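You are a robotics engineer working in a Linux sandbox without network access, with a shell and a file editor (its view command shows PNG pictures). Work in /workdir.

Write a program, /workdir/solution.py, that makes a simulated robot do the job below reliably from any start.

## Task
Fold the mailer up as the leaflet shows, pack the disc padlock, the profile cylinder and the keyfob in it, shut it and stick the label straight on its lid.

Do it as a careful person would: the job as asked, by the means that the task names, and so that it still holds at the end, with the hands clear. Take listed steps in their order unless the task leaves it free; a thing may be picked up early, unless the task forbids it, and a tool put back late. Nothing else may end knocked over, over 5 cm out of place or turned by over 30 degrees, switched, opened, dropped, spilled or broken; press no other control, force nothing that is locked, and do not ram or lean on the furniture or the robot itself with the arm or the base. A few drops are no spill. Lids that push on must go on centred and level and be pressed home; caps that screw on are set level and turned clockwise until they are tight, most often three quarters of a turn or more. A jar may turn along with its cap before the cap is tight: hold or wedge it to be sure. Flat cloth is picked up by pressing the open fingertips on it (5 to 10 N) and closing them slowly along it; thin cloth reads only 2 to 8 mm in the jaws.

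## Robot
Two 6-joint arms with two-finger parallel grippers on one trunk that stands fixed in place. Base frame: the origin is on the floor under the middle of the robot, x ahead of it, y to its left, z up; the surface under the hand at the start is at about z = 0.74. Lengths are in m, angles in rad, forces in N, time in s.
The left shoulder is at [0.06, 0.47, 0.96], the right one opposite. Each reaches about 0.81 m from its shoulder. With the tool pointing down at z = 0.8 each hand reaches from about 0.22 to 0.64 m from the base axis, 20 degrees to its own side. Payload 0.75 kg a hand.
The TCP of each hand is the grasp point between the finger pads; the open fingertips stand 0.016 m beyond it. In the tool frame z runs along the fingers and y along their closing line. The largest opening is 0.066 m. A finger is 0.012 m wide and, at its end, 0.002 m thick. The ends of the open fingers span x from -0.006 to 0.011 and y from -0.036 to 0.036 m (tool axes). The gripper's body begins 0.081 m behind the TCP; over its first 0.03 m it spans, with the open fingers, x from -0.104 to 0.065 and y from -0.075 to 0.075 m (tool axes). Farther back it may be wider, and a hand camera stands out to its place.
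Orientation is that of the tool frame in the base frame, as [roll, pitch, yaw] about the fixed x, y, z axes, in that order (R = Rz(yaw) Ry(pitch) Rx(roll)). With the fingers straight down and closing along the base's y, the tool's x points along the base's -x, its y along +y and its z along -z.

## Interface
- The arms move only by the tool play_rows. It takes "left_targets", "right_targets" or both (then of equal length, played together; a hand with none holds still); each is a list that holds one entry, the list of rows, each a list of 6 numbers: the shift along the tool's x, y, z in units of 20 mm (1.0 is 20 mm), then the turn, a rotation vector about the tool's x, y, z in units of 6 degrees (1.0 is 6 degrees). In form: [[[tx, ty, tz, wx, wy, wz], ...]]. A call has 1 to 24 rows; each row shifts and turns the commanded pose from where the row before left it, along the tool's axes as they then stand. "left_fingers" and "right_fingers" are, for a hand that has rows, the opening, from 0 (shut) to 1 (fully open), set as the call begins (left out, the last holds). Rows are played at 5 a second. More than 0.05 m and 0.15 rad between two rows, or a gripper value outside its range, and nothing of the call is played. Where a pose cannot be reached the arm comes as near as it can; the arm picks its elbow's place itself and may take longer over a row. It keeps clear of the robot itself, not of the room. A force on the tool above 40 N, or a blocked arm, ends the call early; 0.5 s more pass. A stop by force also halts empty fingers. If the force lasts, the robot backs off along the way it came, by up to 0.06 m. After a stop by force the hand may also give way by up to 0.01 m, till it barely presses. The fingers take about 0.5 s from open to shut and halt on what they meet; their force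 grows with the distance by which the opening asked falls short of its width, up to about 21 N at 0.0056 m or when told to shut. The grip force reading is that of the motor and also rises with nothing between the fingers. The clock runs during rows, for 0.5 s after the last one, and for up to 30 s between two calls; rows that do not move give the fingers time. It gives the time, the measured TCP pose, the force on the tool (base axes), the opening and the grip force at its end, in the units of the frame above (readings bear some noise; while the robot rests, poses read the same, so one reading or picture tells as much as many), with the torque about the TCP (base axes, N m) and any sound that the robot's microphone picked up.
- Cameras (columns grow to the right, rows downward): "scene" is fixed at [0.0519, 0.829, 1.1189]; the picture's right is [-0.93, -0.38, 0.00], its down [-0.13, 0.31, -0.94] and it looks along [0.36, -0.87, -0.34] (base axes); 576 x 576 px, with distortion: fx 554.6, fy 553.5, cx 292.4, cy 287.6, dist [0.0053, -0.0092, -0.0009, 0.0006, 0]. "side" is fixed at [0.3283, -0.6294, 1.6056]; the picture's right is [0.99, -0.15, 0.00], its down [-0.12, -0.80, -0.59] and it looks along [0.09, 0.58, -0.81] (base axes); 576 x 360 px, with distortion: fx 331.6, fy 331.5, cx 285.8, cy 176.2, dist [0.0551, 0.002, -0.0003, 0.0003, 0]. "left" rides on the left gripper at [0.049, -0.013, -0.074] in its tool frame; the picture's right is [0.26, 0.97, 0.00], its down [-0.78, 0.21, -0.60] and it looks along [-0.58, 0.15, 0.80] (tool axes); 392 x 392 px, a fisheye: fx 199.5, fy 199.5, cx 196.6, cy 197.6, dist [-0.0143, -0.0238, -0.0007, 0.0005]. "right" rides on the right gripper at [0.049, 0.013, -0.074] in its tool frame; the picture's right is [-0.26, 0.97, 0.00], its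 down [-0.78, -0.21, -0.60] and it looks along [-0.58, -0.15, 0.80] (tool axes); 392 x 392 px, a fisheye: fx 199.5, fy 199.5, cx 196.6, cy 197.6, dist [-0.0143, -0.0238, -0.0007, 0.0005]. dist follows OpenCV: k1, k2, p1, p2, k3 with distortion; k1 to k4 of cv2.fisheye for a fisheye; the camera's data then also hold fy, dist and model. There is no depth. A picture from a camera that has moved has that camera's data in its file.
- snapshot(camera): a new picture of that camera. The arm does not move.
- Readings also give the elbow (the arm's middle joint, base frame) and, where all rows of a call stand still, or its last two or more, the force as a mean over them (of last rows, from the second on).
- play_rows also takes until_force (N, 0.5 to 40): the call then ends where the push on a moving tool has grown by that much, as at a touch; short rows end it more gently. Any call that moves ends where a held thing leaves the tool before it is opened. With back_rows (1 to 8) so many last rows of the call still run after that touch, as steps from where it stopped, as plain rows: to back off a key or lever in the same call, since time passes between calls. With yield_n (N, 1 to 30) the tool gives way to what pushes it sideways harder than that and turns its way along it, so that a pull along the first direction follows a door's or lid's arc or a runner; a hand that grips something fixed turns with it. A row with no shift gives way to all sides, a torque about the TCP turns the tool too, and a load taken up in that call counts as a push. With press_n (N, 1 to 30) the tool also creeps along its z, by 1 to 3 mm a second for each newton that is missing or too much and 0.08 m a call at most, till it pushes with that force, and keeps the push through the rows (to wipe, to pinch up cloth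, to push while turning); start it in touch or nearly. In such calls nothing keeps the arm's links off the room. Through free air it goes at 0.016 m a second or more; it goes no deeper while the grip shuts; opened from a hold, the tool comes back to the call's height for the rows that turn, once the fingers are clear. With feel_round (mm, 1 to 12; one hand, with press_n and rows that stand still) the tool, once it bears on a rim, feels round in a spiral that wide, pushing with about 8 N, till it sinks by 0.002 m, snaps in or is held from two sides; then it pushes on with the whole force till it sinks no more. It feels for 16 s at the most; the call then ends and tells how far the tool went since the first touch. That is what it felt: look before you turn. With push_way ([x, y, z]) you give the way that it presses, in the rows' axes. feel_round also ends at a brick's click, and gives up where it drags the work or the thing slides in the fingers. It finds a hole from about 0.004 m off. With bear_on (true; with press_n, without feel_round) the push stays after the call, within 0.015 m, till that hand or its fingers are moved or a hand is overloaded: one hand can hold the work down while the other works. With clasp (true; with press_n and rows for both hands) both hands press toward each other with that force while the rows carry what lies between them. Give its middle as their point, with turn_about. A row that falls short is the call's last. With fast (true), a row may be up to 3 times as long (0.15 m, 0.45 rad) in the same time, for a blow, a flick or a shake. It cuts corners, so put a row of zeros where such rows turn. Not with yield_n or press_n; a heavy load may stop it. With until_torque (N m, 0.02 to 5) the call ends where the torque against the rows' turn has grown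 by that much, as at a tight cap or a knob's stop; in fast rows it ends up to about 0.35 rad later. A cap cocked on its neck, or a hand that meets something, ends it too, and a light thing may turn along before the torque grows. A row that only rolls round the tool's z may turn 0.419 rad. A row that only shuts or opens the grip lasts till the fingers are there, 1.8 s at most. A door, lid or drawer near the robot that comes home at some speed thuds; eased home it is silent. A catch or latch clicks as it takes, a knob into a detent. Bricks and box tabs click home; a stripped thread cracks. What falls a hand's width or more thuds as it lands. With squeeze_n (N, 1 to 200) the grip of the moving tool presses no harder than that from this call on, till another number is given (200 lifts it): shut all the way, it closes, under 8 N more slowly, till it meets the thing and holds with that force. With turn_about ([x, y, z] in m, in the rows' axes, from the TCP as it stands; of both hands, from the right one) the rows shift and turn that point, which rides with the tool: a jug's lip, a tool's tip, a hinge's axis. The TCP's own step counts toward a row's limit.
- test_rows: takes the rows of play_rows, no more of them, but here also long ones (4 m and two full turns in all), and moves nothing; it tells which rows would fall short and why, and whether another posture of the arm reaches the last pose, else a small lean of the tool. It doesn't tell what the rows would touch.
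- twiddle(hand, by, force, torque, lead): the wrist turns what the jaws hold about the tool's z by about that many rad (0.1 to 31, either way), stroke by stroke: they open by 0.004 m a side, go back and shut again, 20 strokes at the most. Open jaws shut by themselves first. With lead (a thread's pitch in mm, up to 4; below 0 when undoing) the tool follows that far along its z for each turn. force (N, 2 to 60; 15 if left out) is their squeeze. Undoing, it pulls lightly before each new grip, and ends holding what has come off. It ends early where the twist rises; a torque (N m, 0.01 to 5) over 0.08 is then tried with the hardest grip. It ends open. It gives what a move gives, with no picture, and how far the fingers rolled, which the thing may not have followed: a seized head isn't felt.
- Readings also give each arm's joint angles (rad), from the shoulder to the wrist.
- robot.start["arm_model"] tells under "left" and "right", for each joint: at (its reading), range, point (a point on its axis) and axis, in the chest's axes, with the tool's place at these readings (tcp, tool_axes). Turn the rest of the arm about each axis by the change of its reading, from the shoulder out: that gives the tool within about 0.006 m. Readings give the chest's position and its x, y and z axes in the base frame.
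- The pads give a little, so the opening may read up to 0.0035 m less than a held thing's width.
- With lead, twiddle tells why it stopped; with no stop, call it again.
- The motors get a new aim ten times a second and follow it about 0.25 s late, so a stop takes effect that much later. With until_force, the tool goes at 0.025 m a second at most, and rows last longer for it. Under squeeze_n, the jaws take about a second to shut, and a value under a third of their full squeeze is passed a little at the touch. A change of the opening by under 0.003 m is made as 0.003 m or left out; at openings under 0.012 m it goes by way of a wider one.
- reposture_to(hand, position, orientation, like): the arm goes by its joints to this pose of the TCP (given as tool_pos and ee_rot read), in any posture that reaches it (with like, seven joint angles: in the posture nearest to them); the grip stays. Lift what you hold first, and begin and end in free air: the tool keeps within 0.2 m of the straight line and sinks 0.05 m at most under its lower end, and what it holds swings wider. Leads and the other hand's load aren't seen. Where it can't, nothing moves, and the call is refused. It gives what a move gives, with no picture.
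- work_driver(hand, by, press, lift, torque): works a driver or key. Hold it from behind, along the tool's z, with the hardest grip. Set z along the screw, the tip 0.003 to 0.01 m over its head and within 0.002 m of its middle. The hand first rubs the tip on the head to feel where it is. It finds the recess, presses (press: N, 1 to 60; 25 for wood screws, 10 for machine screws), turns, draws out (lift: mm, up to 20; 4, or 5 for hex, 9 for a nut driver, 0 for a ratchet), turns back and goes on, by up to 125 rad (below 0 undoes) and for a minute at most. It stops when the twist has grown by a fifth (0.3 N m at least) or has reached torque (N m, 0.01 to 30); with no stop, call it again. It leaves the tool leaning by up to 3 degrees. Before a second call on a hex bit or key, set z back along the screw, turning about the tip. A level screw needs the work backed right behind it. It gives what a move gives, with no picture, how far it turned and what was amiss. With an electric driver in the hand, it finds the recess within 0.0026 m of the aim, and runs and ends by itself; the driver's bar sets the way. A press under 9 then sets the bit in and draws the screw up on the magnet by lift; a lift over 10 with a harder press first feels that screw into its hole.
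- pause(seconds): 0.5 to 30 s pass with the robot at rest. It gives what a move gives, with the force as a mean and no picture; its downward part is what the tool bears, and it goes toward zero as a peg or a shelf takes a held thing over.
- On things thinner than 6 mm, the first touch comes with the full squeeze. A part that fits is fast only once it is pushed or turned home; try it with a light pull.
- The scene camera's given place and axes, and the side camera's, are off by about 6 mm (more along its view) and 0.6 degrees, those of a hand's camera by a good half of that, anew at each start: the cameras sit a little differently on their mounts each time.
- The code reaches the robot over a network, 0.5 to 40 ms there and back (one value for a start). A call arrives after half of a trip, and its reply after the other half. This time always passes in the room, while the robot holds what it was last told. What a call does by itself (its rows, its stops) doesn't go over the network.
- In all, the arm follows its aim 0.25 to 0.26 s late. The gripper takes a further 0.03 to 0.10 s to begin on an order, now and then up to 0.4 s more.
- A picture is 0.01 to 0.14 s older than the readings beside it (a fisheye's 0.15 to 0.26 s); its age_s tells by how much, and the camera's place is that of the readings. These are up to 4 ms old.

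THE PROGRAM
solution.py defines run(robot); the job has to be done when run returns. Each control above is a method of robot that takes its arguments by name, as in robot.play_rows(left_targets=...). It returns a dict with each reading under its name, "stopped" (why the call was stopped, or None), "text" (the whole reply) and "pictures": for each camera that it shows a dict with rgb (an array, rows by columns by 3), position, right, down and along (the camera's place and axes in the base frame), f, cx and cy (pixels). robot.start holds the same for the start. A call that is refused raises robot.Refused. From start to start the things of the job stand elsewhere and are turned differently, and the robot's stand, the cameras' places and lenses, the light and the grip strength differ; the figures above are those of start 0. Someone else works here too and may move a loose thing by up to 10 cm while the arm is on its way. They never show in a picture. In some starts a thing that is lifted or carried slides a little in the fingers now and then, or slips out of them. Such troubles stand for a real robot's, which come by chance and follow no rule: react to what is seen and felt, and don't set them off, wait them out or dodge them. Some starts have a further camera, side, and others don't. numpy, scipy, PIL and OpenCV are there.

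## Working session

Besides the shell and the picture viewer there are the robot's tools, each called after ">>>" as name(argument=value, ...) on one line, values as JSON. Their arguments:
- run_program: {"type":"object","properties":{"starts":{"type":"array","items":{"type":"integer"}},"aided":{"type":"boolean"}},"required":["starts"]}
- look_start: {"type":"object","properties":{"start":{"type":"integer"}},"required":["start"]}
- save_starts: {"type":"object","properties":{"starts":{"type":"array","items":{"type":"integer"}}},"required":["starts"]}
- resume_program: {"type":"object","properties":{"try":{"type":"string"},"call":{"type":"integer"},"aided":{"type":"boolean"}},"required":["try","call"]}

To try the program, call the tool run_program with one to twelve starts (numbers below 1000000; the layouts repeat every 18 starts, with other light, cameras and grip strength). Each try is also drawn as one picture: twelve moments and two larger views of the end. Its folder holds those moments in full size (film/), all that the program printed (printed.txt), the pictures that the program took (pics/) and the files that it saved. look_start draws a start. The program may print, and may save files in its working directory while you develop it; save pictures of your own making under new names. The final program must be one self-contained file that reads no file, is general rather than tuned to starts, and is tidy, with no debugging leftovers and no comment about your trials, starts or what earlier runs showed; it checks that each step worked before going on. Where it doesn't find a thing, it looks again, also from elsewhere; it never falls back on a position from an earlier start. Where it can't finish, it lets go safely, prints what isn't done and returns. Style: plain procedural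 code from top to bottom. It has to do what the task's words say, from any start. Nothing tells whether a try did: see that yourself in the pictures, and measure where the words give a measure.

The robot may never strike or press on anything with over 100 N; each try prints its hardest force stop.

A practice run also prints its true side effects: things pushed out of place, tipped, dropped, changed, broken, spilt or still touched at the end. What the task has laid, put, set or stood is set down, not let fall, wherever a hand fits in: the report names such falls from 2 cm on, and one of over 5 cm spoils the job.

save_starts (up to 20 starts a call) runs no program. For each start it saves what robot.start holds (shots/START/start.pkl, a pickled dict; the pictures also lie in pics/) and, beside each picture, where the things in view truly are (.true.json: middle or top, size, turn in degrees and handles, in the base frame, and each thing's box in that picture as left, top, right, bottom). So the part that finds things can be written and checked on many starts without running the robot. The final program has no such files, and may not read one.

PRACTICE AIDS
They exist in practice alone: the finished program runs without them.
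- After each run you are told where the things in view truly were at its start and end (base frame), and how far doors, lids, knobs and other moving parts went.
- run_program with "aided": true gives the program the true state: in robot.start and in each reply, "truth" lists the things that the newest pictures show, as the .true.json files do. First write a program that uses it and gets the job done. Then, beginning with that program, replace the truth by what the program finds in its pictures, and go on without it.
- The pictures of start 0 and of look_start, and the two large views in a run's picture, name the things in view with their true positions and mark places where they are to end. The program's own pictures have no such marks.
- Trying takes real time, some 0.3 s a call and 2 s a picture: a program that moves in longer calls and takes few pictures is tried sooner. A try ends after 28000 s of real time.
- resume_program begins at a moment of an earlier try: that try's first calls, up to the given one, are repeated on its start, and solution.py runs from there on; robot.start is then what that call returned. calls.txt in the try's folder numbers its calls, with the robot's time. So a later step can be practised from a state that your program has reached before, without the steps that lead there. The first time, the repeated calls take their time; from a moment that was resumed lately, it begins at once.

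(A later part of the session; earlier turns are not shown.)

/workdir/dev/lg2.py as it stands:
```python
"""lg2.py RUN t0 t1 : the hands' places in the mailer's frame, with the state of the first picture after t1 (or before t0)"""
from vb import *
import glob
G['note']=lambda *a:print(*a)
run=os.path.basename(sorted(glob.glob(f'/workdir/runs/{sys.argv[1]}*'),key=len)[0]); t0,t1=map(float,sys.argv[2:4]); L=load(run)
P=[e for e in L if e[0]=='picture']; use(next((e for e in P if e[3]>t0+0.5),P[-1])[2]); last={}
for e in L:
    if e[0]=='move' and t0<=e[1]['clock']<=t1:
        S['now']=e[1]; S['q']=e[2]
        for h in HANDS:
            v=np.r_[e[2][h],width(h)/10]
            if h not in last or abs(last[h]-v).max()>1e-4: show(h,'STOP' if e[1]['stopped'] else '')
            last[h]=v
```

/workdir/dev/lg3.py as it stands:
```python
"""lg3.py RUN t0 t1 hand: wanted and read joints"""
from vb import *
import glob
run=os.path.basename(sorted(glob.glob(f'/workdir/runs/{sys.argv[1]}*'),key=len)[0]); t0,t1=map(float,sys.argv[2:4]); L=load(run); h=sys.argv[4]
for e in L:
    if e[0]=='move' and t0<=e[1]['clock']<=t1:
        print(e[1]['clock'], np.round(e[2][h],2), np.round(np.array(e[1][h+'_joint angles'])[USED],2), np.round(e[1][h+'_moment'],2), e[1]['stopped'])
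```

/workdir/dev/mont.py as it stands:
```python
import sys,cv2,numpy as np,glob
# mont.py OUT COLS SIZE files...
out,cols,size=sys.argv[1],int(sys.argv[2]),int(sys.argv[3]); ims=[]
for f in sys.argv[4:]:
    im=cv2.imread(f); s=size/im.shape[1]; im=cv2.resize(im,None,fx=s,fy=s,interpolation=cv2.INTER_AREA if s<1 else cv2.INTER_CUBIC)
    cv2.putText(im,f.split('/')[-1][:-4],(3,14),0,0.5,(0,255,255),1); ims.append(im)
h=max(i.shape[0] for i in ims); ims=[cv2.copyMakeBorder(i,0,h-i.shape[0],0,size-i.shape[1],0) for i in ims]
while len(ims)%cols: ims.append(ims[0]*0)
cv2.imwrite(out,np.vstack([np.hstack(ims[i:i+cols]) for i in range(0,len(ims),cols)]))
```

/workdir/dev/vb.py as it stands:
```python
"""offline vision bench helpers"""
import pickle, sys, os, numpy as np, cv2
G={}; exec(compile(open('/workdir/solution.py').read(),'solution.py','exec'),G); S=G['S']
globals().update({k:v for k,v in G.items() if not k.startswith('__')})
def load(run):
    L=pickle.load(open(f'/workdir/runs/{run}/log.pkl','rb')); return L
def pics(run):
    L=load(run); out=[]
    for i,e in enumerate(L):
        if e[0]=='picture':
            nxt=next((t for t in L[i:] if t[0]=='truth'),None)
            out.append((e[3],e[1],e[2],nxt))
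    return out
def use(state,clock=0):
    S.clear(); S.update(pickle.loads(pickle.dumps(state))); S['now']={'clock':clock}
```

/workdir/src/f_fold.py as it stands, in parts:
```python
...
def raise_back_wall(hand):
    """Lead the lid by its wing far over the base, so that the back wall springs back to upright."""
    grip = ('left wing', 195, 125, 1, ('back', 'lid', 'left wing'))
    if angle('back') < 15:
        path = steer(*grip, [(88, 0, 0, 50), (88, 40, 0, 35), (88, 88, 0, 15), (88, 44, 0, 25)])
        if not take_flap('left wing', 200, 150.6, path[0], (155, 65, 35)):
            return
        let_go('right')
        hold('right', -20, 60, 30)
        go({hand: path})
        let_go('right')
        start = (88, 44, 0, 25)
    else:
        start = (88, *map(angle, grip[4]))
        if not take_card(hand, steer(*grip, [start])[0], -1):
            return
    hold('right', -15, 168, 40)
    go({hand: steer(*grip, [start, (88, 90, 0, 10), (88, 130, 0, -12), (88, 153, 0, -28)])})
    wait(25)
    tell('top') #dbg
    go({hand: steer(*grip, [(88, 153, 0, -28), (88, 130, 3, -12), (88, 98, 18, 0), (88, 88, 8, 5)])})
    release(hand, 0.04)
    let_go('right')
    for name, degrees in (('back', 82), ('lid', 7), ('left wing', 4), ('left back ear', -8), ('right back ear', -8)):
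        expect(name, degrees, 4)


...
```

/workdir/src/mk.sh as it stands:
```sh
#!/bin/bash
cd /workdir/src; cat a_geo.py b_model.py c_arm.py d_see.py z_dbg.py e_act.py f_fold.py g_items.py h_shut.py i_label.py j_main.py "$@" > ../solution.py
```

View /workdir/runs/084_start0/film.png

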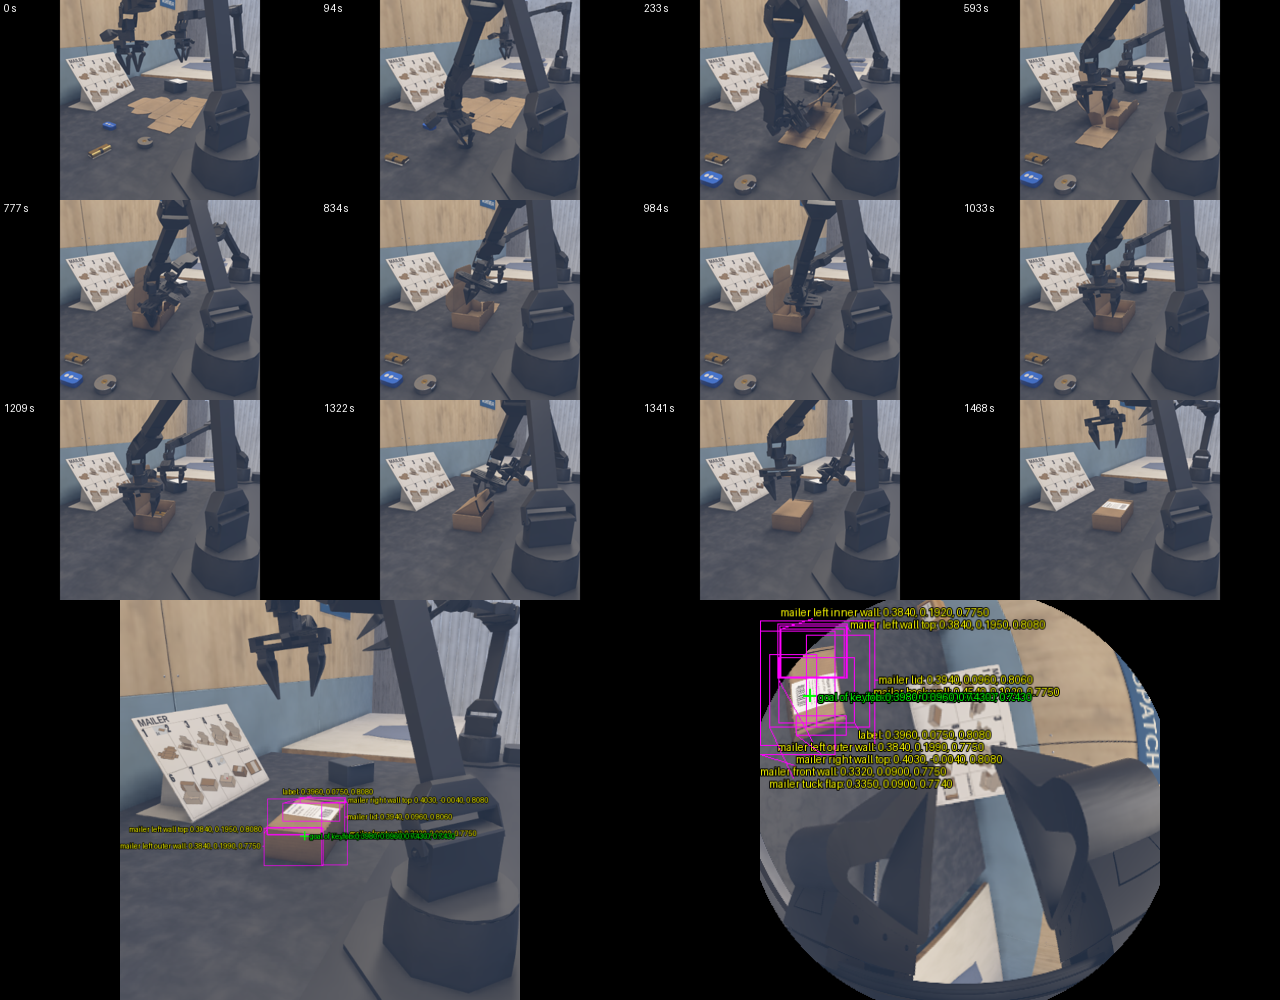

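```bash
cd /workdir/dev; cat nt.sh; ./nt.sh 084_start0 | cut -c1-190 | sed -n '/step 12/,/step 14/p'
```

```text
#!/bin/bash
# short notes of the last (or given) run
d=${1:+$(ls -d /workdir/runs/$1*|head -1)/}; d=${d:-$(ls -d /workdir/runs/*/|tail -1)}
grep -v " share \| est " ${d}notes.txt | sed -E 's/ (LBE|LFE|RBE|RFE|LW|RW|lid)=-?[0-9]+//g; s/ tilt 0//; s/ +/ /g; s/ [lr] [0-9]+:/:/; s/TRUE //' | cut -c1-120
 833 == step 12 lifting the right side
 867 top (15 15 7 tilt 4) front=90 LOW=90 LWT=93 LIW=87 ROW=52 RWT=12 RIW=22
 892 (4 -2 0) front=90 LOW=90 LWT=93 LIW=87 ROW=23 RWT=4 RIW=10
 919 top (4 0 0 tilt 2) front=90 LOW=90 LWT=93 LIW=87 ROW=82 RWT=7 RIW=12
 944 (4 -2 -1) front=88 LOW=90 LWT=93 LIW=87 ROW=38 RWT=4 RIW=10
 944 == step 13 rolling the right side in
 979 level (3 -1 0) back=90 front=89 LOW=90 LWT=93 LIW=87 ROW=90 RWT=48 RIW=24
 983 astride (3 -1 0) back=90 front=89 LOW=90 LWT=93 LIW=87 ROW=90 RWT=99 RIW=61
 1002: -30 -100 19.2 err -1.6 -0.0 -2.7 F 4 8 -9 w 8.4
 1002 squeezed (4 0 0) back=89 front=89 LOW=90 LWT=93 LIW=87 ROW=90 RWT=69 RIW=111
 1004 2: -30 -100 12.8 err -0.4 0.2 -2.4 F 0 -1 9 w 9.1
 1004 dragged (4 0 0) back=89 front=89 LOW=90 LWT=93 LIW=87 ROW=90 RWT=81 RIW=100
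 1009 2: -30 -102 2.7 err -2.2 -1.6 -5.3 F -3 -4 2 w 16.1
 1009 opened (4 0 0) back=89 front=89 LOW=90 LWT=93 LIW=87 ROW=90 RWT=82 RIW=98
 1032 (4 -4 0) front=89 LOW=90 LWT=93 LIW=87 ROW=90 RWT=82 RIW=98
 1042 2: -3 -98 69.2 err 0.2 -1.3 -1.8 F 0 1 23 w 0.0
 1045 pressed (4 -5 0) back=90 front=90 LOW=90 LWT=93 ROW=90 RWT=95 RIW=85
 1045 == step 14 packing the profile cylinder
```

```bash
cd /workdir/dev; python3 lg2.py 084_start0 833 872 | cut -c1-170; for k in 0 5 7 8 9 10; do echo "-- $k"; ./nt.sh 084_start$k | sed -n '/step 10/,/step 11/p;/step 12/,/step 13/p' | grep -v "==" ; done
```

```text
 l 833: -2 96 111.5 err 1.4 -0.5 0.5 F 0 0 -5 w 0.0
 r 833: -25 -198 112.9 err 0.7 -0.3 2.9 F 4 4 -2 w 65.9
 l 836: -1 97 329.3 err 3.2 -3.4 117.1 F 2 0 -3 w 0.0
 l 837: -58 92 356.1 err -51.7 1.7 27.5 F 7 -4 4 w 0.0
 l 838: -61 94 276.4 err -3.4 1.5 -79.9 F 0 0 3 w 0.0
 l 839: -63 93 190.3 err -1.7 -0.4 -86.0 F 0 0 3 w 0.0
 l 840: -65 90 104.5 err -1.6 -2.8 -86.0 F 0 0 3 w 0.0
 l 842: -62 73 80.7 err 0.5 -0.1 -0.0 F -3 4 3 w 40.1
 l 842: -63 50 47.5 err -0.1 0.2 -0.5 F -3 3 3 w 40.1
 l 844: -62 49 47.6 err 0.9 -0.7 -0.4 F -2 3 3 w 2.5
 l 846: -62 50 47.4 err 1.1 -0.3 -0.6 F 2 -3 9 w 2.5
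 l 848: -60 51 66.4 err -0.4 0.9 -1.5 F 0 -1 -6 w 2.5
 r 850: -24 -199 327.6 err 2.2 1.4 126.1 F -10 -11 -8 w 65.9
 r 852: -37 -226 371.6 err -9.3 -41.8 40.8 F 8 6 3 w 65.9
 r 853: -40 -228 284.6 err -3.0 -2.3 -87.1 F 1 1 2 w 65.9
 r 854: -40 -228 189.9 err -0.2 -0.6 -94.7 F 0 1 3 w 65.9
 r 855: -40 -228 94.6 err 0.0 0.6 -95.4 F 1 0 3 w 65.9
 r 856: -36 -228 36.1 err 1.6 0.2 -0.1 F -3 -2 3 w 65.9
 r 858: -38 -207 25.8 err -0.0 -0.8 -0.4 F -4 -4 3 w 65.9
 l 861: -63 50 46.9 err 0.1 0.1 -1.1 F -2 0 19 w 2.7
 r 861: -39 -206 37.1 err -1.0 -0.5 -1.8 F 6 4 -7 w 65.9
 r 863: -42 -203 39.9 err -4.1 2.0 1.0 F 5 3 -5 w 2.3
 r 867: -7 -133 119.5 err 33.3 -29.9 0.1 F -4 -26 2 w 7.6
 r 869: -43 -154 99.6 err -5.3 3.4 -4.1 F 6 12 -8 w 2.3
 r 871: -39 -158 103.1 err -1.0 -0.3 -0.5 F 5 9 -3 w 40.3
-- 0
 675 top (6 -6 -2 tilt 4) back=77 front=91 LOW=83 LWT=7 LIW=11
 700 (5 -2 0) front=86 LOW=38 LWT=4 LIW=9
 867 top (15 15 7 tilt 4) front=90 LOW=90 LWT=93 LIW=87 ROW=52 RWT=12 RIW=22
 892 (4 -2 0) front=90 LOW=90 LWT=93 LIW=87 ROW=23 RWT=4 RIW=10
 919 top (4 0 0 tilt 2) front=90 LOW=90 LWT=93 LIW=87 ROW=82 RWT=7 RIW=12
 944 (4 -2 -1) front=88 LOW=90 LWT=93 LIW=87 ROW=38 RWT=4 RIW=10
-- 5
 650 top (1 -8 -3 tilt 7) back=79 front=92 LOW=85 LWT=5 LIW=11 ROW=2
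 675 (-1 -3 0) front=86 LOW=39 LWT=4 LIW=10
 825 top (1 -1 2 tilt 7) front=91 LOW=90 LWT=90 LIW=89 ROW=85 RWT=6 RIW=10
 850 (-1 -3 0) front=90 LOW=90 LWT=90 LIW=89 ROW=39 RWT=4 RIW=10
-- 7
 681 top (4 -8 -1 tilt 6) back=78 front=92 LOW=82 LWT=7 LIW=12
 707 (4 -4 0) front=83 LOW=38 LWT=4 LIW=9
 863 top (17 7 8 tilt 6) back=93 front=91 LOW=90 LWT=90 LIW=89 ROW=53 RWT=13 RIW=22
 889 (2 -4 0) front=89 LOW=90 LWT=90 LIW=89 ROW=36 RWT=4 RIW=9
-- 8
 675 top (2 -11 -1 tilt 3) back=76 front=92 LOW=82 LWT=7 LIW=12
 700 (2 -7 -1) front=85 LOW=38 LWT=4 LIW=11
 853 top (4 -1 1 tilt 5) front=91 LOW=90 LWT=90 LIW=89 ROW=83 RWT=6 RIW=12
 878 (2 -8 0) front=90 LOW=90 LWT=90 LIW=89 ROW=38 RWT=5 RIW=11
-- 9
 690 top (3 -5 -2 tilt 6) back=79 front=92 LOW=84 LWT=6 LIW=11
 716 (2 0 0) front=86 LOW=39 LWT=4 LIW=10
 874 top (-2 1 -1) front=90 LOW=90 LWT=94 LIW=86 ROW=82 RWT=9 RIW=11
 900 (1 -1 0) front=90 LOW=90 LWT=94 LIW=86 ROW=38 RWT=7 RIW=11
-- 10
 649 top (3 -1 -3 tilt 7) back=78 front=92 LOW=84 LWT=6 LIW=12 ROW=2
 675 (0 1 0) front=86 LOW=38 LWT=4 LIW=9
 825 top (0 6 0 tilt 4) front=91 LOW=90 LWT=91 LIW=89 ROW=82 RWT=6 RIW=13
 850 (0 2 0) front=89 LOW=90 LWT=91 LIW=89 ROW=37 RWT=4 RIW=11
```

```bash
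cd /workdir/runs/084_start0; grep -n "snapshot" calls.txt | awk '$0 ~ / 86[5-9]/' | head; ls pics | wc -l; ls pics | sed -n '1,6p'; sed -n '640,660p' calls.txt | cut -c1-150
```

```text
651:651 867.6 s snapshot
652:652 867.6 s snapshot
653:653 867.6 s snapshot
388
000_left.json
000_left.png
000_right.json
000_right.png
000_scene.json
000_scene.png
640 850.8 s reposture_to
641 852.5 s reposture_to
642 853.6 s reposture_to
643 854.6 s reposture_to
644 855.6 s reposture_to
645 856.7 s play_rows
646 858.2 s play_rows
647 861.2 s play_rows
648 861.9 s play_rows
649 863.8 s play_rows
650 867.6 s play_rows
651 867.6 s snapshot
652 867.6 s snapshot
653 867.6 s snapshot
654 869.6 s play_rows
655 870.3 s play_rows
656 871.4 s play_rows
657 872.6 s play_rows
658 874.5 s play_rows
659 875.6 s play_rows
660 877.0 s play_rows
```

```bash
cd /workdir/dev; python3 lg3.py 084_start0 860 870 right; python3 lg3.py 084_start5 818 828 right; grep -A12 "== step 12" /tmp/dry0.txt; grep -A12 "== step 12" /tmp/dry7.txt
```

```text
861.2 [ 0.62  0.55  2.03  1.45  0.51 -0.74] [ 0.62  0.55  2.04  1.46  0.5  -0.74] [0.15 0.15 0.06] None
861.9 [ 0.63  0.51  2.04  1.4   0.51 -0.67] [ 0.62  0.52  2.04  1.41  0.52 -0.68] [-0.11 -0.12 -0.15] None
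863.8 [ 0.63  0.51  2.04  1.4   0.51 -0.67] [ 0.63  0.51  2.04  1.4   0.52 -0.67] [0.28 0.23 0.24] None
867.6 [ 1.2   0.72  1.2  -0.61  1.21  1.28] [ 1.12  0.71  1.22 -0.62  1.22  1.24] [0.52 0.3  0.71] None
869.6 [ 0.99  0.42  1.73 -0.29  0.63  1.14] [ 1.    0.43  1.73 -0.29  0.63  1.17] [ 0.02 -0.11 -0.15] None
819.0 [ 0.64  0.54  2.05  1.44  0.55 -0.76] [ 0.64  0.54  2.05  1.43  0.55 -0.75] [0.09 0.12 0.12] None
819.7 [ 0.64  0.51  2.06  1.38  0.55 -0.69] [ 0.65  0.51  2.05  1.38  0.55 -0.68] [-0.1  -0.09 -0.2 ] None
821.6 [ 0.64  0.51  2.06  1.38  0.55 -0.69] [ 0.65  0.5   2.06  1.39  0.55 -0.68] [ 0.13  0.02 -0.2 ] None
825.4 [ 1.21  0.72  1.21 -0.64  1.25  1.29] [ 1.22  0.72  1.23 -0.63  1.25  1.28] [0.21 0.5  0.09] None
827.3 [ 1.01  0.42  1.75 -0.33  0.68  1.15] [ 1.02  0.43  1.74 -0.33  0.68  1.18] [ 0.01 -0.28 -0.2 ] None
828.0 [ 1.01  0.42  1.75 -0.33  0.68  1.15] [ 1.02  0.43  1.74 -0.33  0.68  1.18] [-0.03 -0.23 -0.21] None
== step 12
== step 13
   516.6 CLOSE right outer wall right 7 [ -28. -100.    8.]
   516.6 CLOSE right inner wall right 7 [ -28. -100.    8.]
   522.3 REPOSE tuck right 13 [-27. -98.  95.]
== step 14
   548.1 CLOSE lid left 6 [  2. -56.  23.]
   548.1 CLOSE tuck left 8 [ -5. -44.  71.]
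   552.4 CLOSE right wall top left 6 [  4. -59.  11.]
   552.4 CLOSE right inner wall left 6 [  4. -59.  11.]
== step 15
   554.6 REPOSE tuck left 10 [-11. -33. 117.]
   565.8 CLOSE tuck left 8 [-10. 123.  92.]
== step 12
== step 13
   516.0 CLOSE right outer wall right 7 [ -28. -100.    8.]
   516.0 CLOSE right inner wall right 7 [ -28. -100.    8.]
   521.7 REPOSE tuck right 13 [-27. -98.  95.]
== step 14
   547.5 CLOSE lid left 6 [  2. -56.  23.]
   547.5 CLOSE tuck left 8 [ -5. -44.  71.]
   551.8 CLOSE right wall top left 6 [  4. -59.  11.]
   551.8 CLOSE right inner wall left 6 [  4. -59.  11.]
== step 15
   554.0 REPOSE tuck left 10 [-11. -33. 117.]
   565.2 CLOSE tuck left 8 [-10. 123.  92.]
```

```bash
cd /workdir/runs/084_start0; ls pics | grep png | awk -F_ '$1>=170 && $1<=400' | tr '\n' ' ' | cut -c1-600; grep -c snapshot calls.txt; awk '$4=="snapshot"{n++} $1==651{print n}' calls.txt; python3 -c "
import json,glob
for f in sorted(glob.glob('pics/*scene.json'))[:3]: print(f, json.load(open(f)).keys())"
```

```text
196_scene.png 197_left.png 198_right.png 213_left.png 221_right.png 222_scene.png 223_left.png 224_right.png 230_right.png 236_right.png 250_left.png 253_right.png 285_left.png 293_right.png 294_scene.png 295_left.png 296_right.png 327_right.png 335_left.png 336_scene.png 337_left.png 338_right.png 381_scene.png 382_left.png 383_right.png 396_left.png 
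190
105
pics/000_scene.json dict_keys(['position', 'right', 'down', 'along', 'f', 'cx', 'cy', 'fy', 'dist', 'model', 'age_s'])
pics/1017_scene.json dict_keys(['position', 'right', 'down', 'along', 'f', 'cx', 'cy', 'fy', 'dist', 'model', 'age_s'])
pics/1035_scene.json dict_keys(['position', 'right', 'down', 'along', 'f', 'cx', 'cy', 'fy', 'dist', 'model', 'age_s'])
```

```bash
cd /workdir/runs/084_start0; ls pics | grep "^65[0-9].*png"; python3 ../../dev/mont.py /workdir/v/a.png 3 560 pics/651_scene.png pics/652_left.png pics/653_right.png
```

```text
651_left.png
658_right.png
659_scene.png[ WARN:0@0.010] global loadsave.cpp:275 findDecoder imread_('pics/651_scene.png'): can't open/read file: check file path/integrity
Traceback (most recent call last):
  File "/workdir/runs/084_start0/../../dev/mont.py", line 5, in <module>
    im=cv2.imread(f); s=size/im.shape[1]; im=cv2.resize(im,None,fx=s,fy=s,interpolation=cv2.INTER_AREA if s<1 else cv2.INTER_CUBIC)
                             ^^^^^^^^
AttributeError: 'NoneType' object has no attribute 'shape'
```

View /workdir/v/a.png

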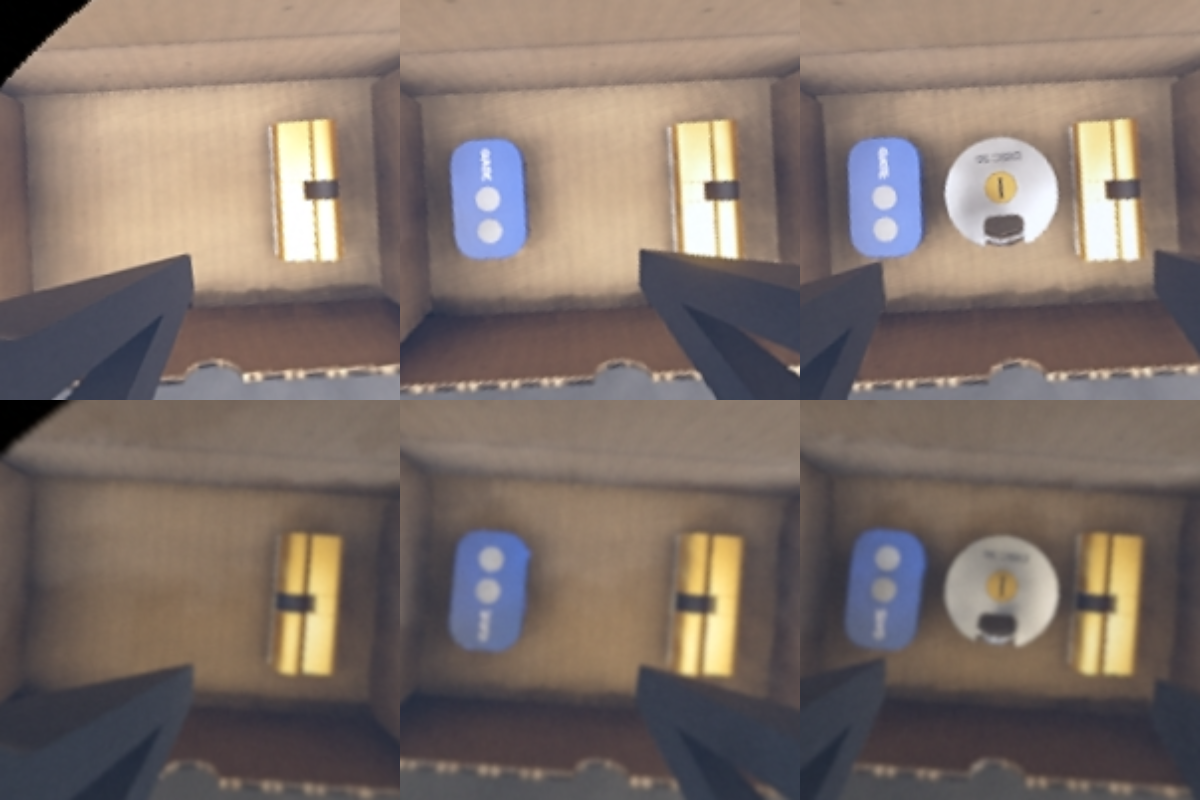

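```bash
cd /workdir/runs/084_start0; ls pics | grep "^6[4-6][0-9].*png" | tr '\n' ' '; python3 ../../dev/mont.py /workdir/v/a.png 3 560 $(ls pics/6[4-6]*_scene.png | head -1 | sed 's/_scene.png//' | xargs -I{} python3 -c "
n=int('{}'[5:]); print('pics/%d_scene.png pics/%d_left.png pics/%d_right.png'%(n,n+1,n+2))")
```

```text
651_left.png 658_right.png 659_scene.png 660_left.png 661_right.png 
```

View /workdir/v/a.png

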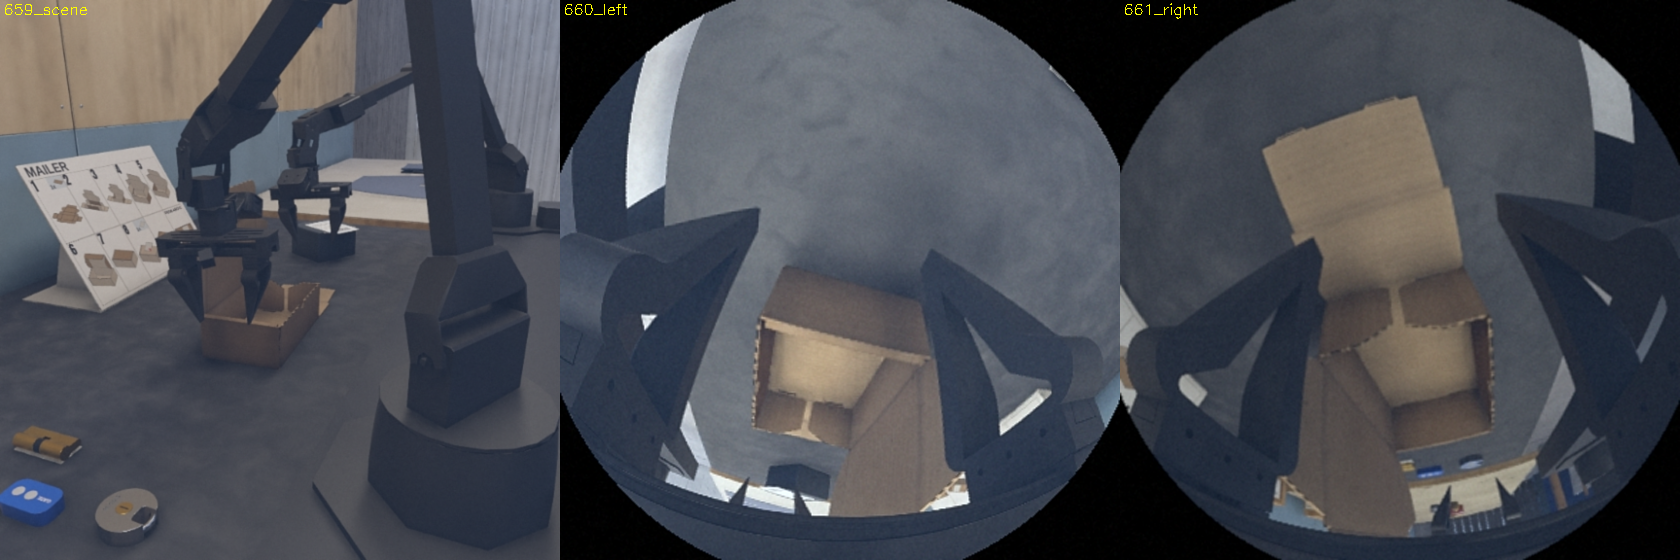

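```bash
cd /workdir/runs/084_start0; ls pics | grep "^6[2-3][0-9].*png" | tr '\n' ' '; n=$(ls pics/63*_scene.png | head -1 | sed 's/_scene.png//;s/pics.//'); python3 ../../dev/mont.py /workdir/v/a.png 3 560 pics/${n}_scene.png pics/$((n+1))_left.png pics/$((n+2))_right.png
```

```text
620_scene.png 621_left.png 622_right.png 625_scene.png 626_left.png 627_right.png 629_scene.png 630_left.png 631_right.png 636_scene.png 637_left.png 638_right.png 
```

View /workdir/v/a.png

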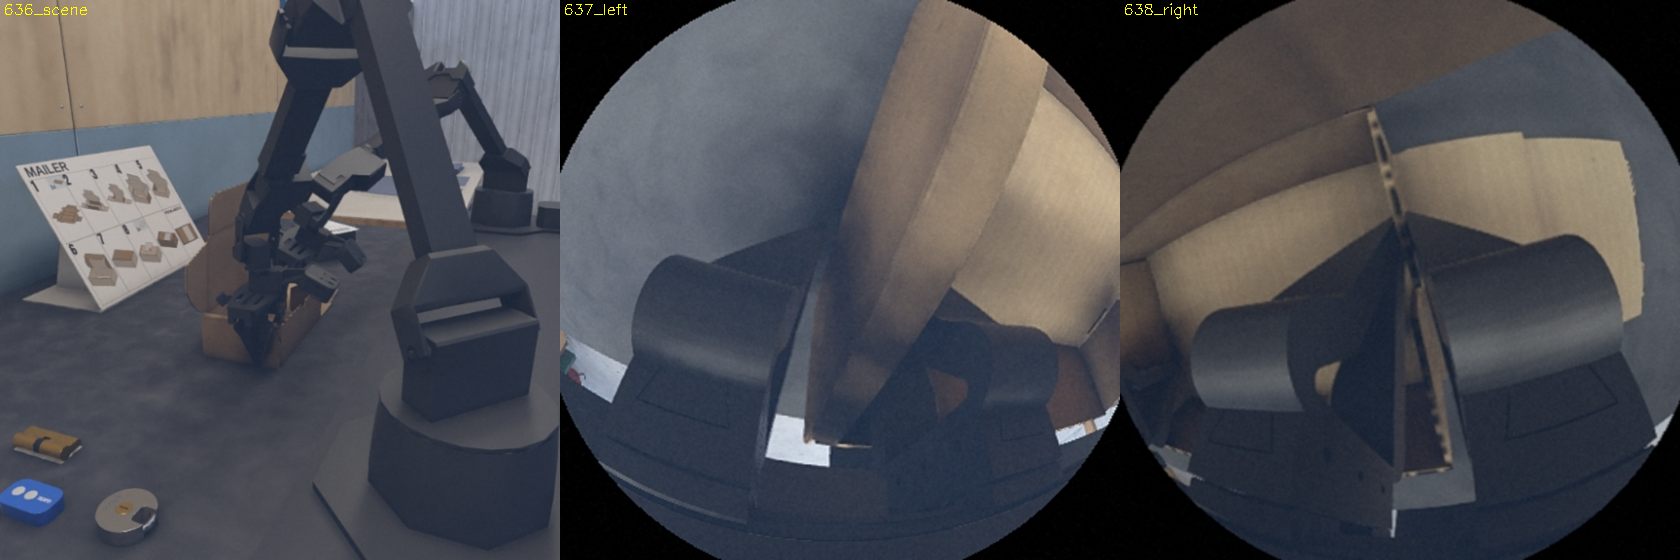

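```bash
cd /workdir/runs; for k in 0 5 7 8 9 10; do echo "-- $k"; sed -n '/step 9/,/step 13/p' 084_start$k/notes.txt | grep "TRUE\|==" | grep -B1 -A2 "step 10\|step 12" | grep -v "^--" | sed -E 's/ (LFE|RFE|LBE|RBE)=-?[0-9]+//g' | cut -c1-150; done
```

```text
-- 0
  642 TRUE     (5 -3 0 tilt 0) front=87 LW=4
  642 == step 10 lifting the left side
  675 TRUE top (6 -6 -2 tilt 4) back=77 front=91 LOW=83 LWT=7 LIW=11 LW=4
  700 TRUE     (5 -2 0 tilt 0) front=86 LOW=38 LWT=4 LIW=9 LW=4
  833 TRUE pressed (6 0 0 tilt 0) back=91 front=88 lid=3 LOW=90 LWT=93 LIW=86
  833 == step 12 lifting the right side
  867 TRUE top (15 15 7 tilt 4) front=90 LOW=90 LWT=93 LIW=87 ROW=52 RWT=12 RIW=22 RW=2
  892 TRUE     (4 -2 0 tilt 0) front=90 LOW=90 LWT=93 LIW=87 ROW=23 RWT=4 RIW=10
-- 5
  616 TRUE     (-1 -5 -1 tilt 0) front=87 LW=4
  616 == step 10 lifting the left side
  650 TRUE top (1 -8 -3 tilt 7) back=79 front=92 LOW=85 LWT=5 LIW=11 LW=4 ROW=2
  675 TRUE     (-1 -3 0 tilt 0) front=86 LOW=39 LWT=4 LIW=10 LW=4
  792 TRUE pressed (-2 -2 0 tilt 0) back=91 front=88 LOW=90 LWT=90 LIW=89 LW=4
  792 == step 12 lifting the right side
  825 TRUE top (1 -1 2 tilt 7) front=91 LOW=90 LWT=90 LIW=89 ROW=85 RWT=6 RIW=10
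  850 TRUE     (-1 -3 0 tilt 0) front=90 LOW=90 LWT=90 LIW=89 LW=4 ROW=39 RWT=4 RIW=10
-- 7
  647 TRUE     (4 -5 0 tilt 0) front=82 LW=4
  647 == step 10 lifting the left side
  681 TRUE top (4 -8 -1 tilt 6) back=78 front=92 LOW=82 LWT=7 LIW=12 LW=4
  707 TRUE     (4 -4 0 tilt 0) front=83 LOW=38 LWT=4 LIW=9 LW=4
  829 TRUE pressed (4 -3 -1 tilt 0) back=90 front=87 lid=4 LOW=90 LWT=90 LIW=89 LW=4
  829 == step 12 lifting the right side
  863 TRUE top (17 7 8 tilt 6) back=93 front=91 LOW=90 LWT=90 LIW=89 ROW=53 RWT=13 RIW=22
  889 TRUE     (2 -4 0 tilt 0) front=89 LOW=90 LWT=90 LIW=89 LW=4 ROW=36 RWT=4 RIW=9 RW=5
-- 8
  642 TRUE     (3 -8 0 tilt 0) front=84 LW=4
  642 == step 10 lifting the left side
  675 TRUE top (2 -11 -1 tilt 3) back=76 front=92 LOW=82 LWT=7 LIW=12 LW=4
  700 TRUE     (2 -7 -1 tilt 0) front=85 LOW=38 LWT=4 LIW=11 LW=4
  819 TRUE pressed (2 -5 -1 tilt 0) back=91 front=87 lid=2 LOW=90 LWT=90 LIW=89 LW=4
  819 == step 12 lifting the right side
  853 TRUE top (4 -1 1 tilt 5) front=91 LOW=90 LWT=90 LIW=89 ROW=83 RWT=6 RIW=12
  878 TRUE     (2 -8 0 tilt 0) front=90 LOW=90 LWT=90 LIW=89 LW=4 ROW=38 RWT=5 RIW=11
-- 9
  655 TRUE     (2 -2 0 tilt 0) front=88 LW=4
  655 == step 10 lifting the left side
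  690 TRUE top (3 -5 -2 tilt 6) back=79 front=92 LOW=84 LWT=6 LIW=11 LW=4
  716 TRUE     (2 0 0 tilt 0) front=86 LOW=39 LWT=4 LIW=10 LW=4
  840 TRUE pressed (1 -1 0 tilt 0) back=91 front=89 LOW=90 LWT=95 LIW=85 LW=-2
  840 == step 12 lifting the right side
  874 TRUE top (-2 1 -1 tilt 0) front=90 LOW=90 LWT=94 LIW=86 ROW=82 RWT=9 RIW=11
  900 TRUE     (1 -1 0 tilt 0) front=90 LOW=90 LWT=94 LIW=86 LW=-2 ROW=38 RWT=7 RIW=11
-- 10
  616 TRUE     (1 2 0 tilt 0) front=88 LW=4
  616 == step 10 lifting the left side
  649 TRUE top (3 -1 -3 tilt 7) back=78 front=92 LOW=84 LWT=6 LIW=12 LW=4 ROW=2
  675 TRUE     (0 1 0 tilt 0) front=86 LOW=38 LWT=4 LIW=9 LW=4
  791 TRUE pressed (0 4 0 tilt 0) back=91 front=88 lid=2 LOW=90 LWT=91 LIW=89 LW=4
  791 == step 12 lifting the right side
  825 TRUE top (0 6 0 tilt 4) front=91 LOW=90 LWT=91 LIW=89 ROW=82 RWT=6 RIW=13 RW=4
  850 TRUE     (0 2 0 tilt 0) front=89 LOW=90 LWT=91 LIW=89 LW=4 ROW=37 RWT=4 RIW=11 RW=4
```

```bash
cd /workdir/runs; cat > /workdir/dev/tr.py <<'E'
import pickle,sys,glob
d=glob.glob('/workdir/runs/'+sys.argv[1]+'*')[0]; t0,t1=map(float,sys.argv[2:4]); names=sys.argv[4].split(',')
for e in pickle.load(open(d+'/log.pkl','rb')):
    if e[0]=='truth' and t0<=e[3]<=t1: print(' ',int(e[3]),' '.join('%s=%.1f'%(n,e[1][n]) for n in names if n in e[1]))
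E
for k in "0 820 990" "7 820 930" "9 830 940" "10 785 890" "5 785 890" "8 810 920"; do set -- $k; echo "-- $1"; python3 ../dev/tr.py 084_start$1 $2 $3 "back,lid,tuck,right wing,right outer wall,right wall top,right inner wall"; done
```

```text
-- 0
  820 right wing=0.2 right outer wall=-0.0 right wall top=0.0 right inner wall=0.9
  833 back=91.1 lid=2.8 right wing=0.2 right wall top=-0.0 right inner wall=0.7
  867 right wing=2.3 right outer wall=52.2 right wall top=12.1 right inner wall=22.0
  892 right wing=1.0 right outer wall=22.6 right wall top=3.8 right inner wall=10.0
  919 right wing=1.0 right outer wall=82.4 right wall top=6.8 right inner wall=12.3
  944 right wing=1.0 right outer wall=37.5 right wall top=4.3 right inner wall=10.5
  979 back=90.4 right outer wall=90.4 right wall top=47.6 right inner wall=24.1
  983 back=90.4 right outer wall=90.2 right wall top=99.2 right inner wall=60.7
-- 7
  829 back=90.3 lid=3.9 right wing=0.1 right wall top=-0.1 right inner wall=0.3
  863 back=92.6 right outer wall=53.0 right wall top=13.4 right inner wall=22.5
  889 right wing=4.7 right outer wall=36.1 right wall top=3.7 right inner wall=9.3
  924 back=87.3 right outer wall=90.4 right wall top=48.2 right inner wall=22.1
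  928 back=88.4 right outer wall=89.3 right wall top=98.5 right inner wall=62.5
-- 9
  840 back=91.3 lid=1.2 right wing=0.1 right wall top=0.0 right inner wall=0.9
  874 right wing=-0.1 right outer wall=82.2 right wall top=8.6 right inner wall=11.1
  900 right wing=-0.1 right outer wall=37.8 right wall top=6.7 right inner wall=10.7
  936 back=93.2 right outer wall=90.4 right wall top=48.0 right inner wall=24.4
-- 10
  791 back=91.1 lid=2.5 right wing=0.2 right wall top=-0.1 right inner wall=0.6
  825 right wing=4.0 right outer wall=82.2 right wall top=6.1 right inner wall=12.9
  850 right wing=4.0 right outer wall=37.1 right wall top=3.9 right inner wall=10.6
  884 back=89.7 right outer wall=90.4 right wall top=47.9 right inner wall=24.9
  888 back=89.7 right outer wall=89.5 right wall top=98.5 right inner wall=62.4
-- 5
  792 back=91.2 lid=0.1 right wing=0.1 right wall top=-0.2 right inner wall=0.9
  825 right wing=0.1 right outer wall=85.0 right wall top=5.6 right inner wall=10.5
  850 right wing=0.1 right outer wall=38.9 right wall top=4.1 right inner wall=9.6
  884 back=92.8 right wing=0.1 right outer wall=90.4 right wall top=46.6 right inner wall=22.7
  888 back=92.8 right outer wall=89.6 right wall top=98.3 right inner wall=62.3
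-- 8
  819 back=91.1 lid=1.9 right wing=0.1 right wall top=-0.2 right inner wall=0.6
  853 right wing=0.9 right outer wall=82.6 right wall top=6.4 right inner wall=12.2
  878 right wing=0.9 right outer wall=38.0 right wall top=5.0 right inner wall=11.0
  913 back=89.7 right outer wall=90.3 right wall top=47.9 right inner wall=23.8
  917 back=89.7 right outer wall=90.2 right wall top=99.2 right inner wall=58.7
```

```bash
cd /workdir/runs; for k in 0 7 10 8 9 5; do echo "-- $k"; sed -n '/step 3/,/step 11/p' 084_start$k/notes.txt | grep "TRUE\| est " | grep -o "^ *[0-9]* [A-Za-z]* top\|^ *[0-9]* [A-Za-z]*\| back=[-0-9]*\| lid=[-0-9]*\| LW=[-0-9]*\| RW=[-0-9]*" | tr -d '\n' | sed -E 's/ +/ /g; s/ ([0-9]+ (TRUE|est))/\n\1/g' | grep "lid=" | tr '\n' '|' | cut -c1-700; echo; done
```

```text
-- 0
289 est back=84 lid=4 LW=4|429 est back=74 lid=5 LW=6|543 est back=74 lid=4 LW=5|592 est back=73 lid=4 LW=5|642 est back=73 lid=5 LW=5|700 est back=73 lid=6 LW=4|

-- 7
289 est back=85 lid=5 LW=5|376 est back=75 lid=4 LW=5|432 est back=75 lid=5 LW=4|548 est back=75 lid=4 LW=4|597 est back=74 lid=5 LW=4|647 est back=74 lid=6 LW=5|707 est back=74 lid=5 LW=5|

-- 10
264 est back=84 lid=3 LW=5|567 est back=74 lid=4 LW=6|616 est back=73 lid=5 LW=5|675 est back=74 lid=3 LW=5|

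-- 8
287 est back=84 lid=5 LW=5|428 est back=74 lid=3 LW=5|543 est back=75 lid=3 LW=4|592 est back=74 lid=4 LW=5|642 est back=72 lid=5 LW=4|700 est back=73 lid=4 LW=5|

-- 9
292 est back=85 lid=5 LW=5|435 est back=75 lid=5 LW=6|553 est back=76 lid=4 LW=5|604 est back=76 lid=4 LW=4|655 est back=75 lid=5 LW=4|716 est back=75 lid=3 LW=7|

-- 5
264 est back=85 lid=2 LW=3|567 est back=74 lid=2 LW=4|
```

```bash
cd /workdir; grep -rl "88, 98, 18" runs/*/solution.py 2>/dev/null | head -3; ls runs/040*/ | head -20; grep -h "88, 153" runs/*/*.py 2>/dev/null | sort | uniq -c | cut -c1-200; for k in 0 7 10 8 9 5; do sed -n '/step 3/,/step 4/p' runs/084_start$k/notes.txt | grep "TRUE" | cut -c1-140; done
```

```text
runs/036_start12/solution.py
runs/037_start12/solution.py
runs/038_start12/solution.py
calls.txt
ck_left.pkl
film
film.png
fit026.jpg
log.pkl
pics
printed.txt
solution.py
     29     go({'left': steer(*grip, [(88, 153, 0, -28), (88, 130, 3, -12), (88, 98, 18, 0), (88, 88, 8, 5)])})
     29     go({'left': steer(*grip, [(88, 44, 0, 25), (88, 90, 0, 10), (88, 130, 0, -12), (88, 153, 0, -28)])})
     42     go({hand: steer(*grip, [(88, 153, 0, -28), (88, 130, 3, -12), (88, 98, 18, 0), (88, 88, 8, 5)])})
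     42     go({hand: steer(*grip, [start, (88, 90, 0, 10), (88, 130, 0, -12), (88, 153, 0, -28)])})
  260 TRUE top (4 2 0 tilt 0) back=145 LBE=-14 LW=-26 RBE=-14
  289 TRUE     (4 -1 0 tilt 0) back=83 LW=5
  260 TRUE top (3 -2 0 tilt 0) back=145 LW=-26 RBE=-17
  289 TRUE     (3 -2 0 tilt 0) back=84 LBE=-6 LW=5 RBE=-6
  236 TRUE top (-1 3 0 tilt 0) back=143 LBE=-14 LW=-27 RWT=2 RBE=-14
  264 TRUE     (0 2 0 tilt 0) back=83 LW=4
  259 TRUE top (1 -4 -1 tilt 0) back=143 LBE=-16 LW=-27 RBE=-16
  287 TRUE     (1 -5 -1 tilt 0) back=83 LBE=-5 LW=5 RBE=-5
  262 TRUE top (-1 1 0 tilt 0) back=146 LBE=-18 LW=-26 RBE=-18
  292 TRUE     (1 -1 0 tilt 0) back=84 LBE=-7 LW=5 RBE=-7
  235 TRUE top (-3 -1 0 tilt 0) back=144 LBE=-18 LW=-26 RBE=-18
  264 TRUE     (-3 -3 0 tilt 0) back=84 LBE=-7 LW=5 RBE=-7
```

```bash
cd /workdir/src; sed -i "s/(88, 98, 18, 0), (88, 88, 8, 5)/(88, 98, 11, 0), (88, 88, 3, 2)/; s/(('back', 82), ('lid', 7), ('left wing', 4)/(('back', 83), ('lid', 1), ('left wing', 4)/" f_fold.py; grep -n "98, 11\|'lid', 1)" f_fold.py; ./mk.sh; python3 fake.py 3 | grep "UNREACH\|LIMIT\|Stopped\|Error\|STRETCH\|SINGULAR\|calls"
```

```text
58:    go({hand: steer(*grip, [(88, 153, 0, -28), (88, 130, 3, -12), (88, 98, 11, 0), (88, 88, 3, 2)])})
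61:    for name, degrees in (('back', 83), ('lid', 1), ('left wing', 4), ('left back ear', -8), ('right back ear', -8)):
calls 900 time 765.7
```

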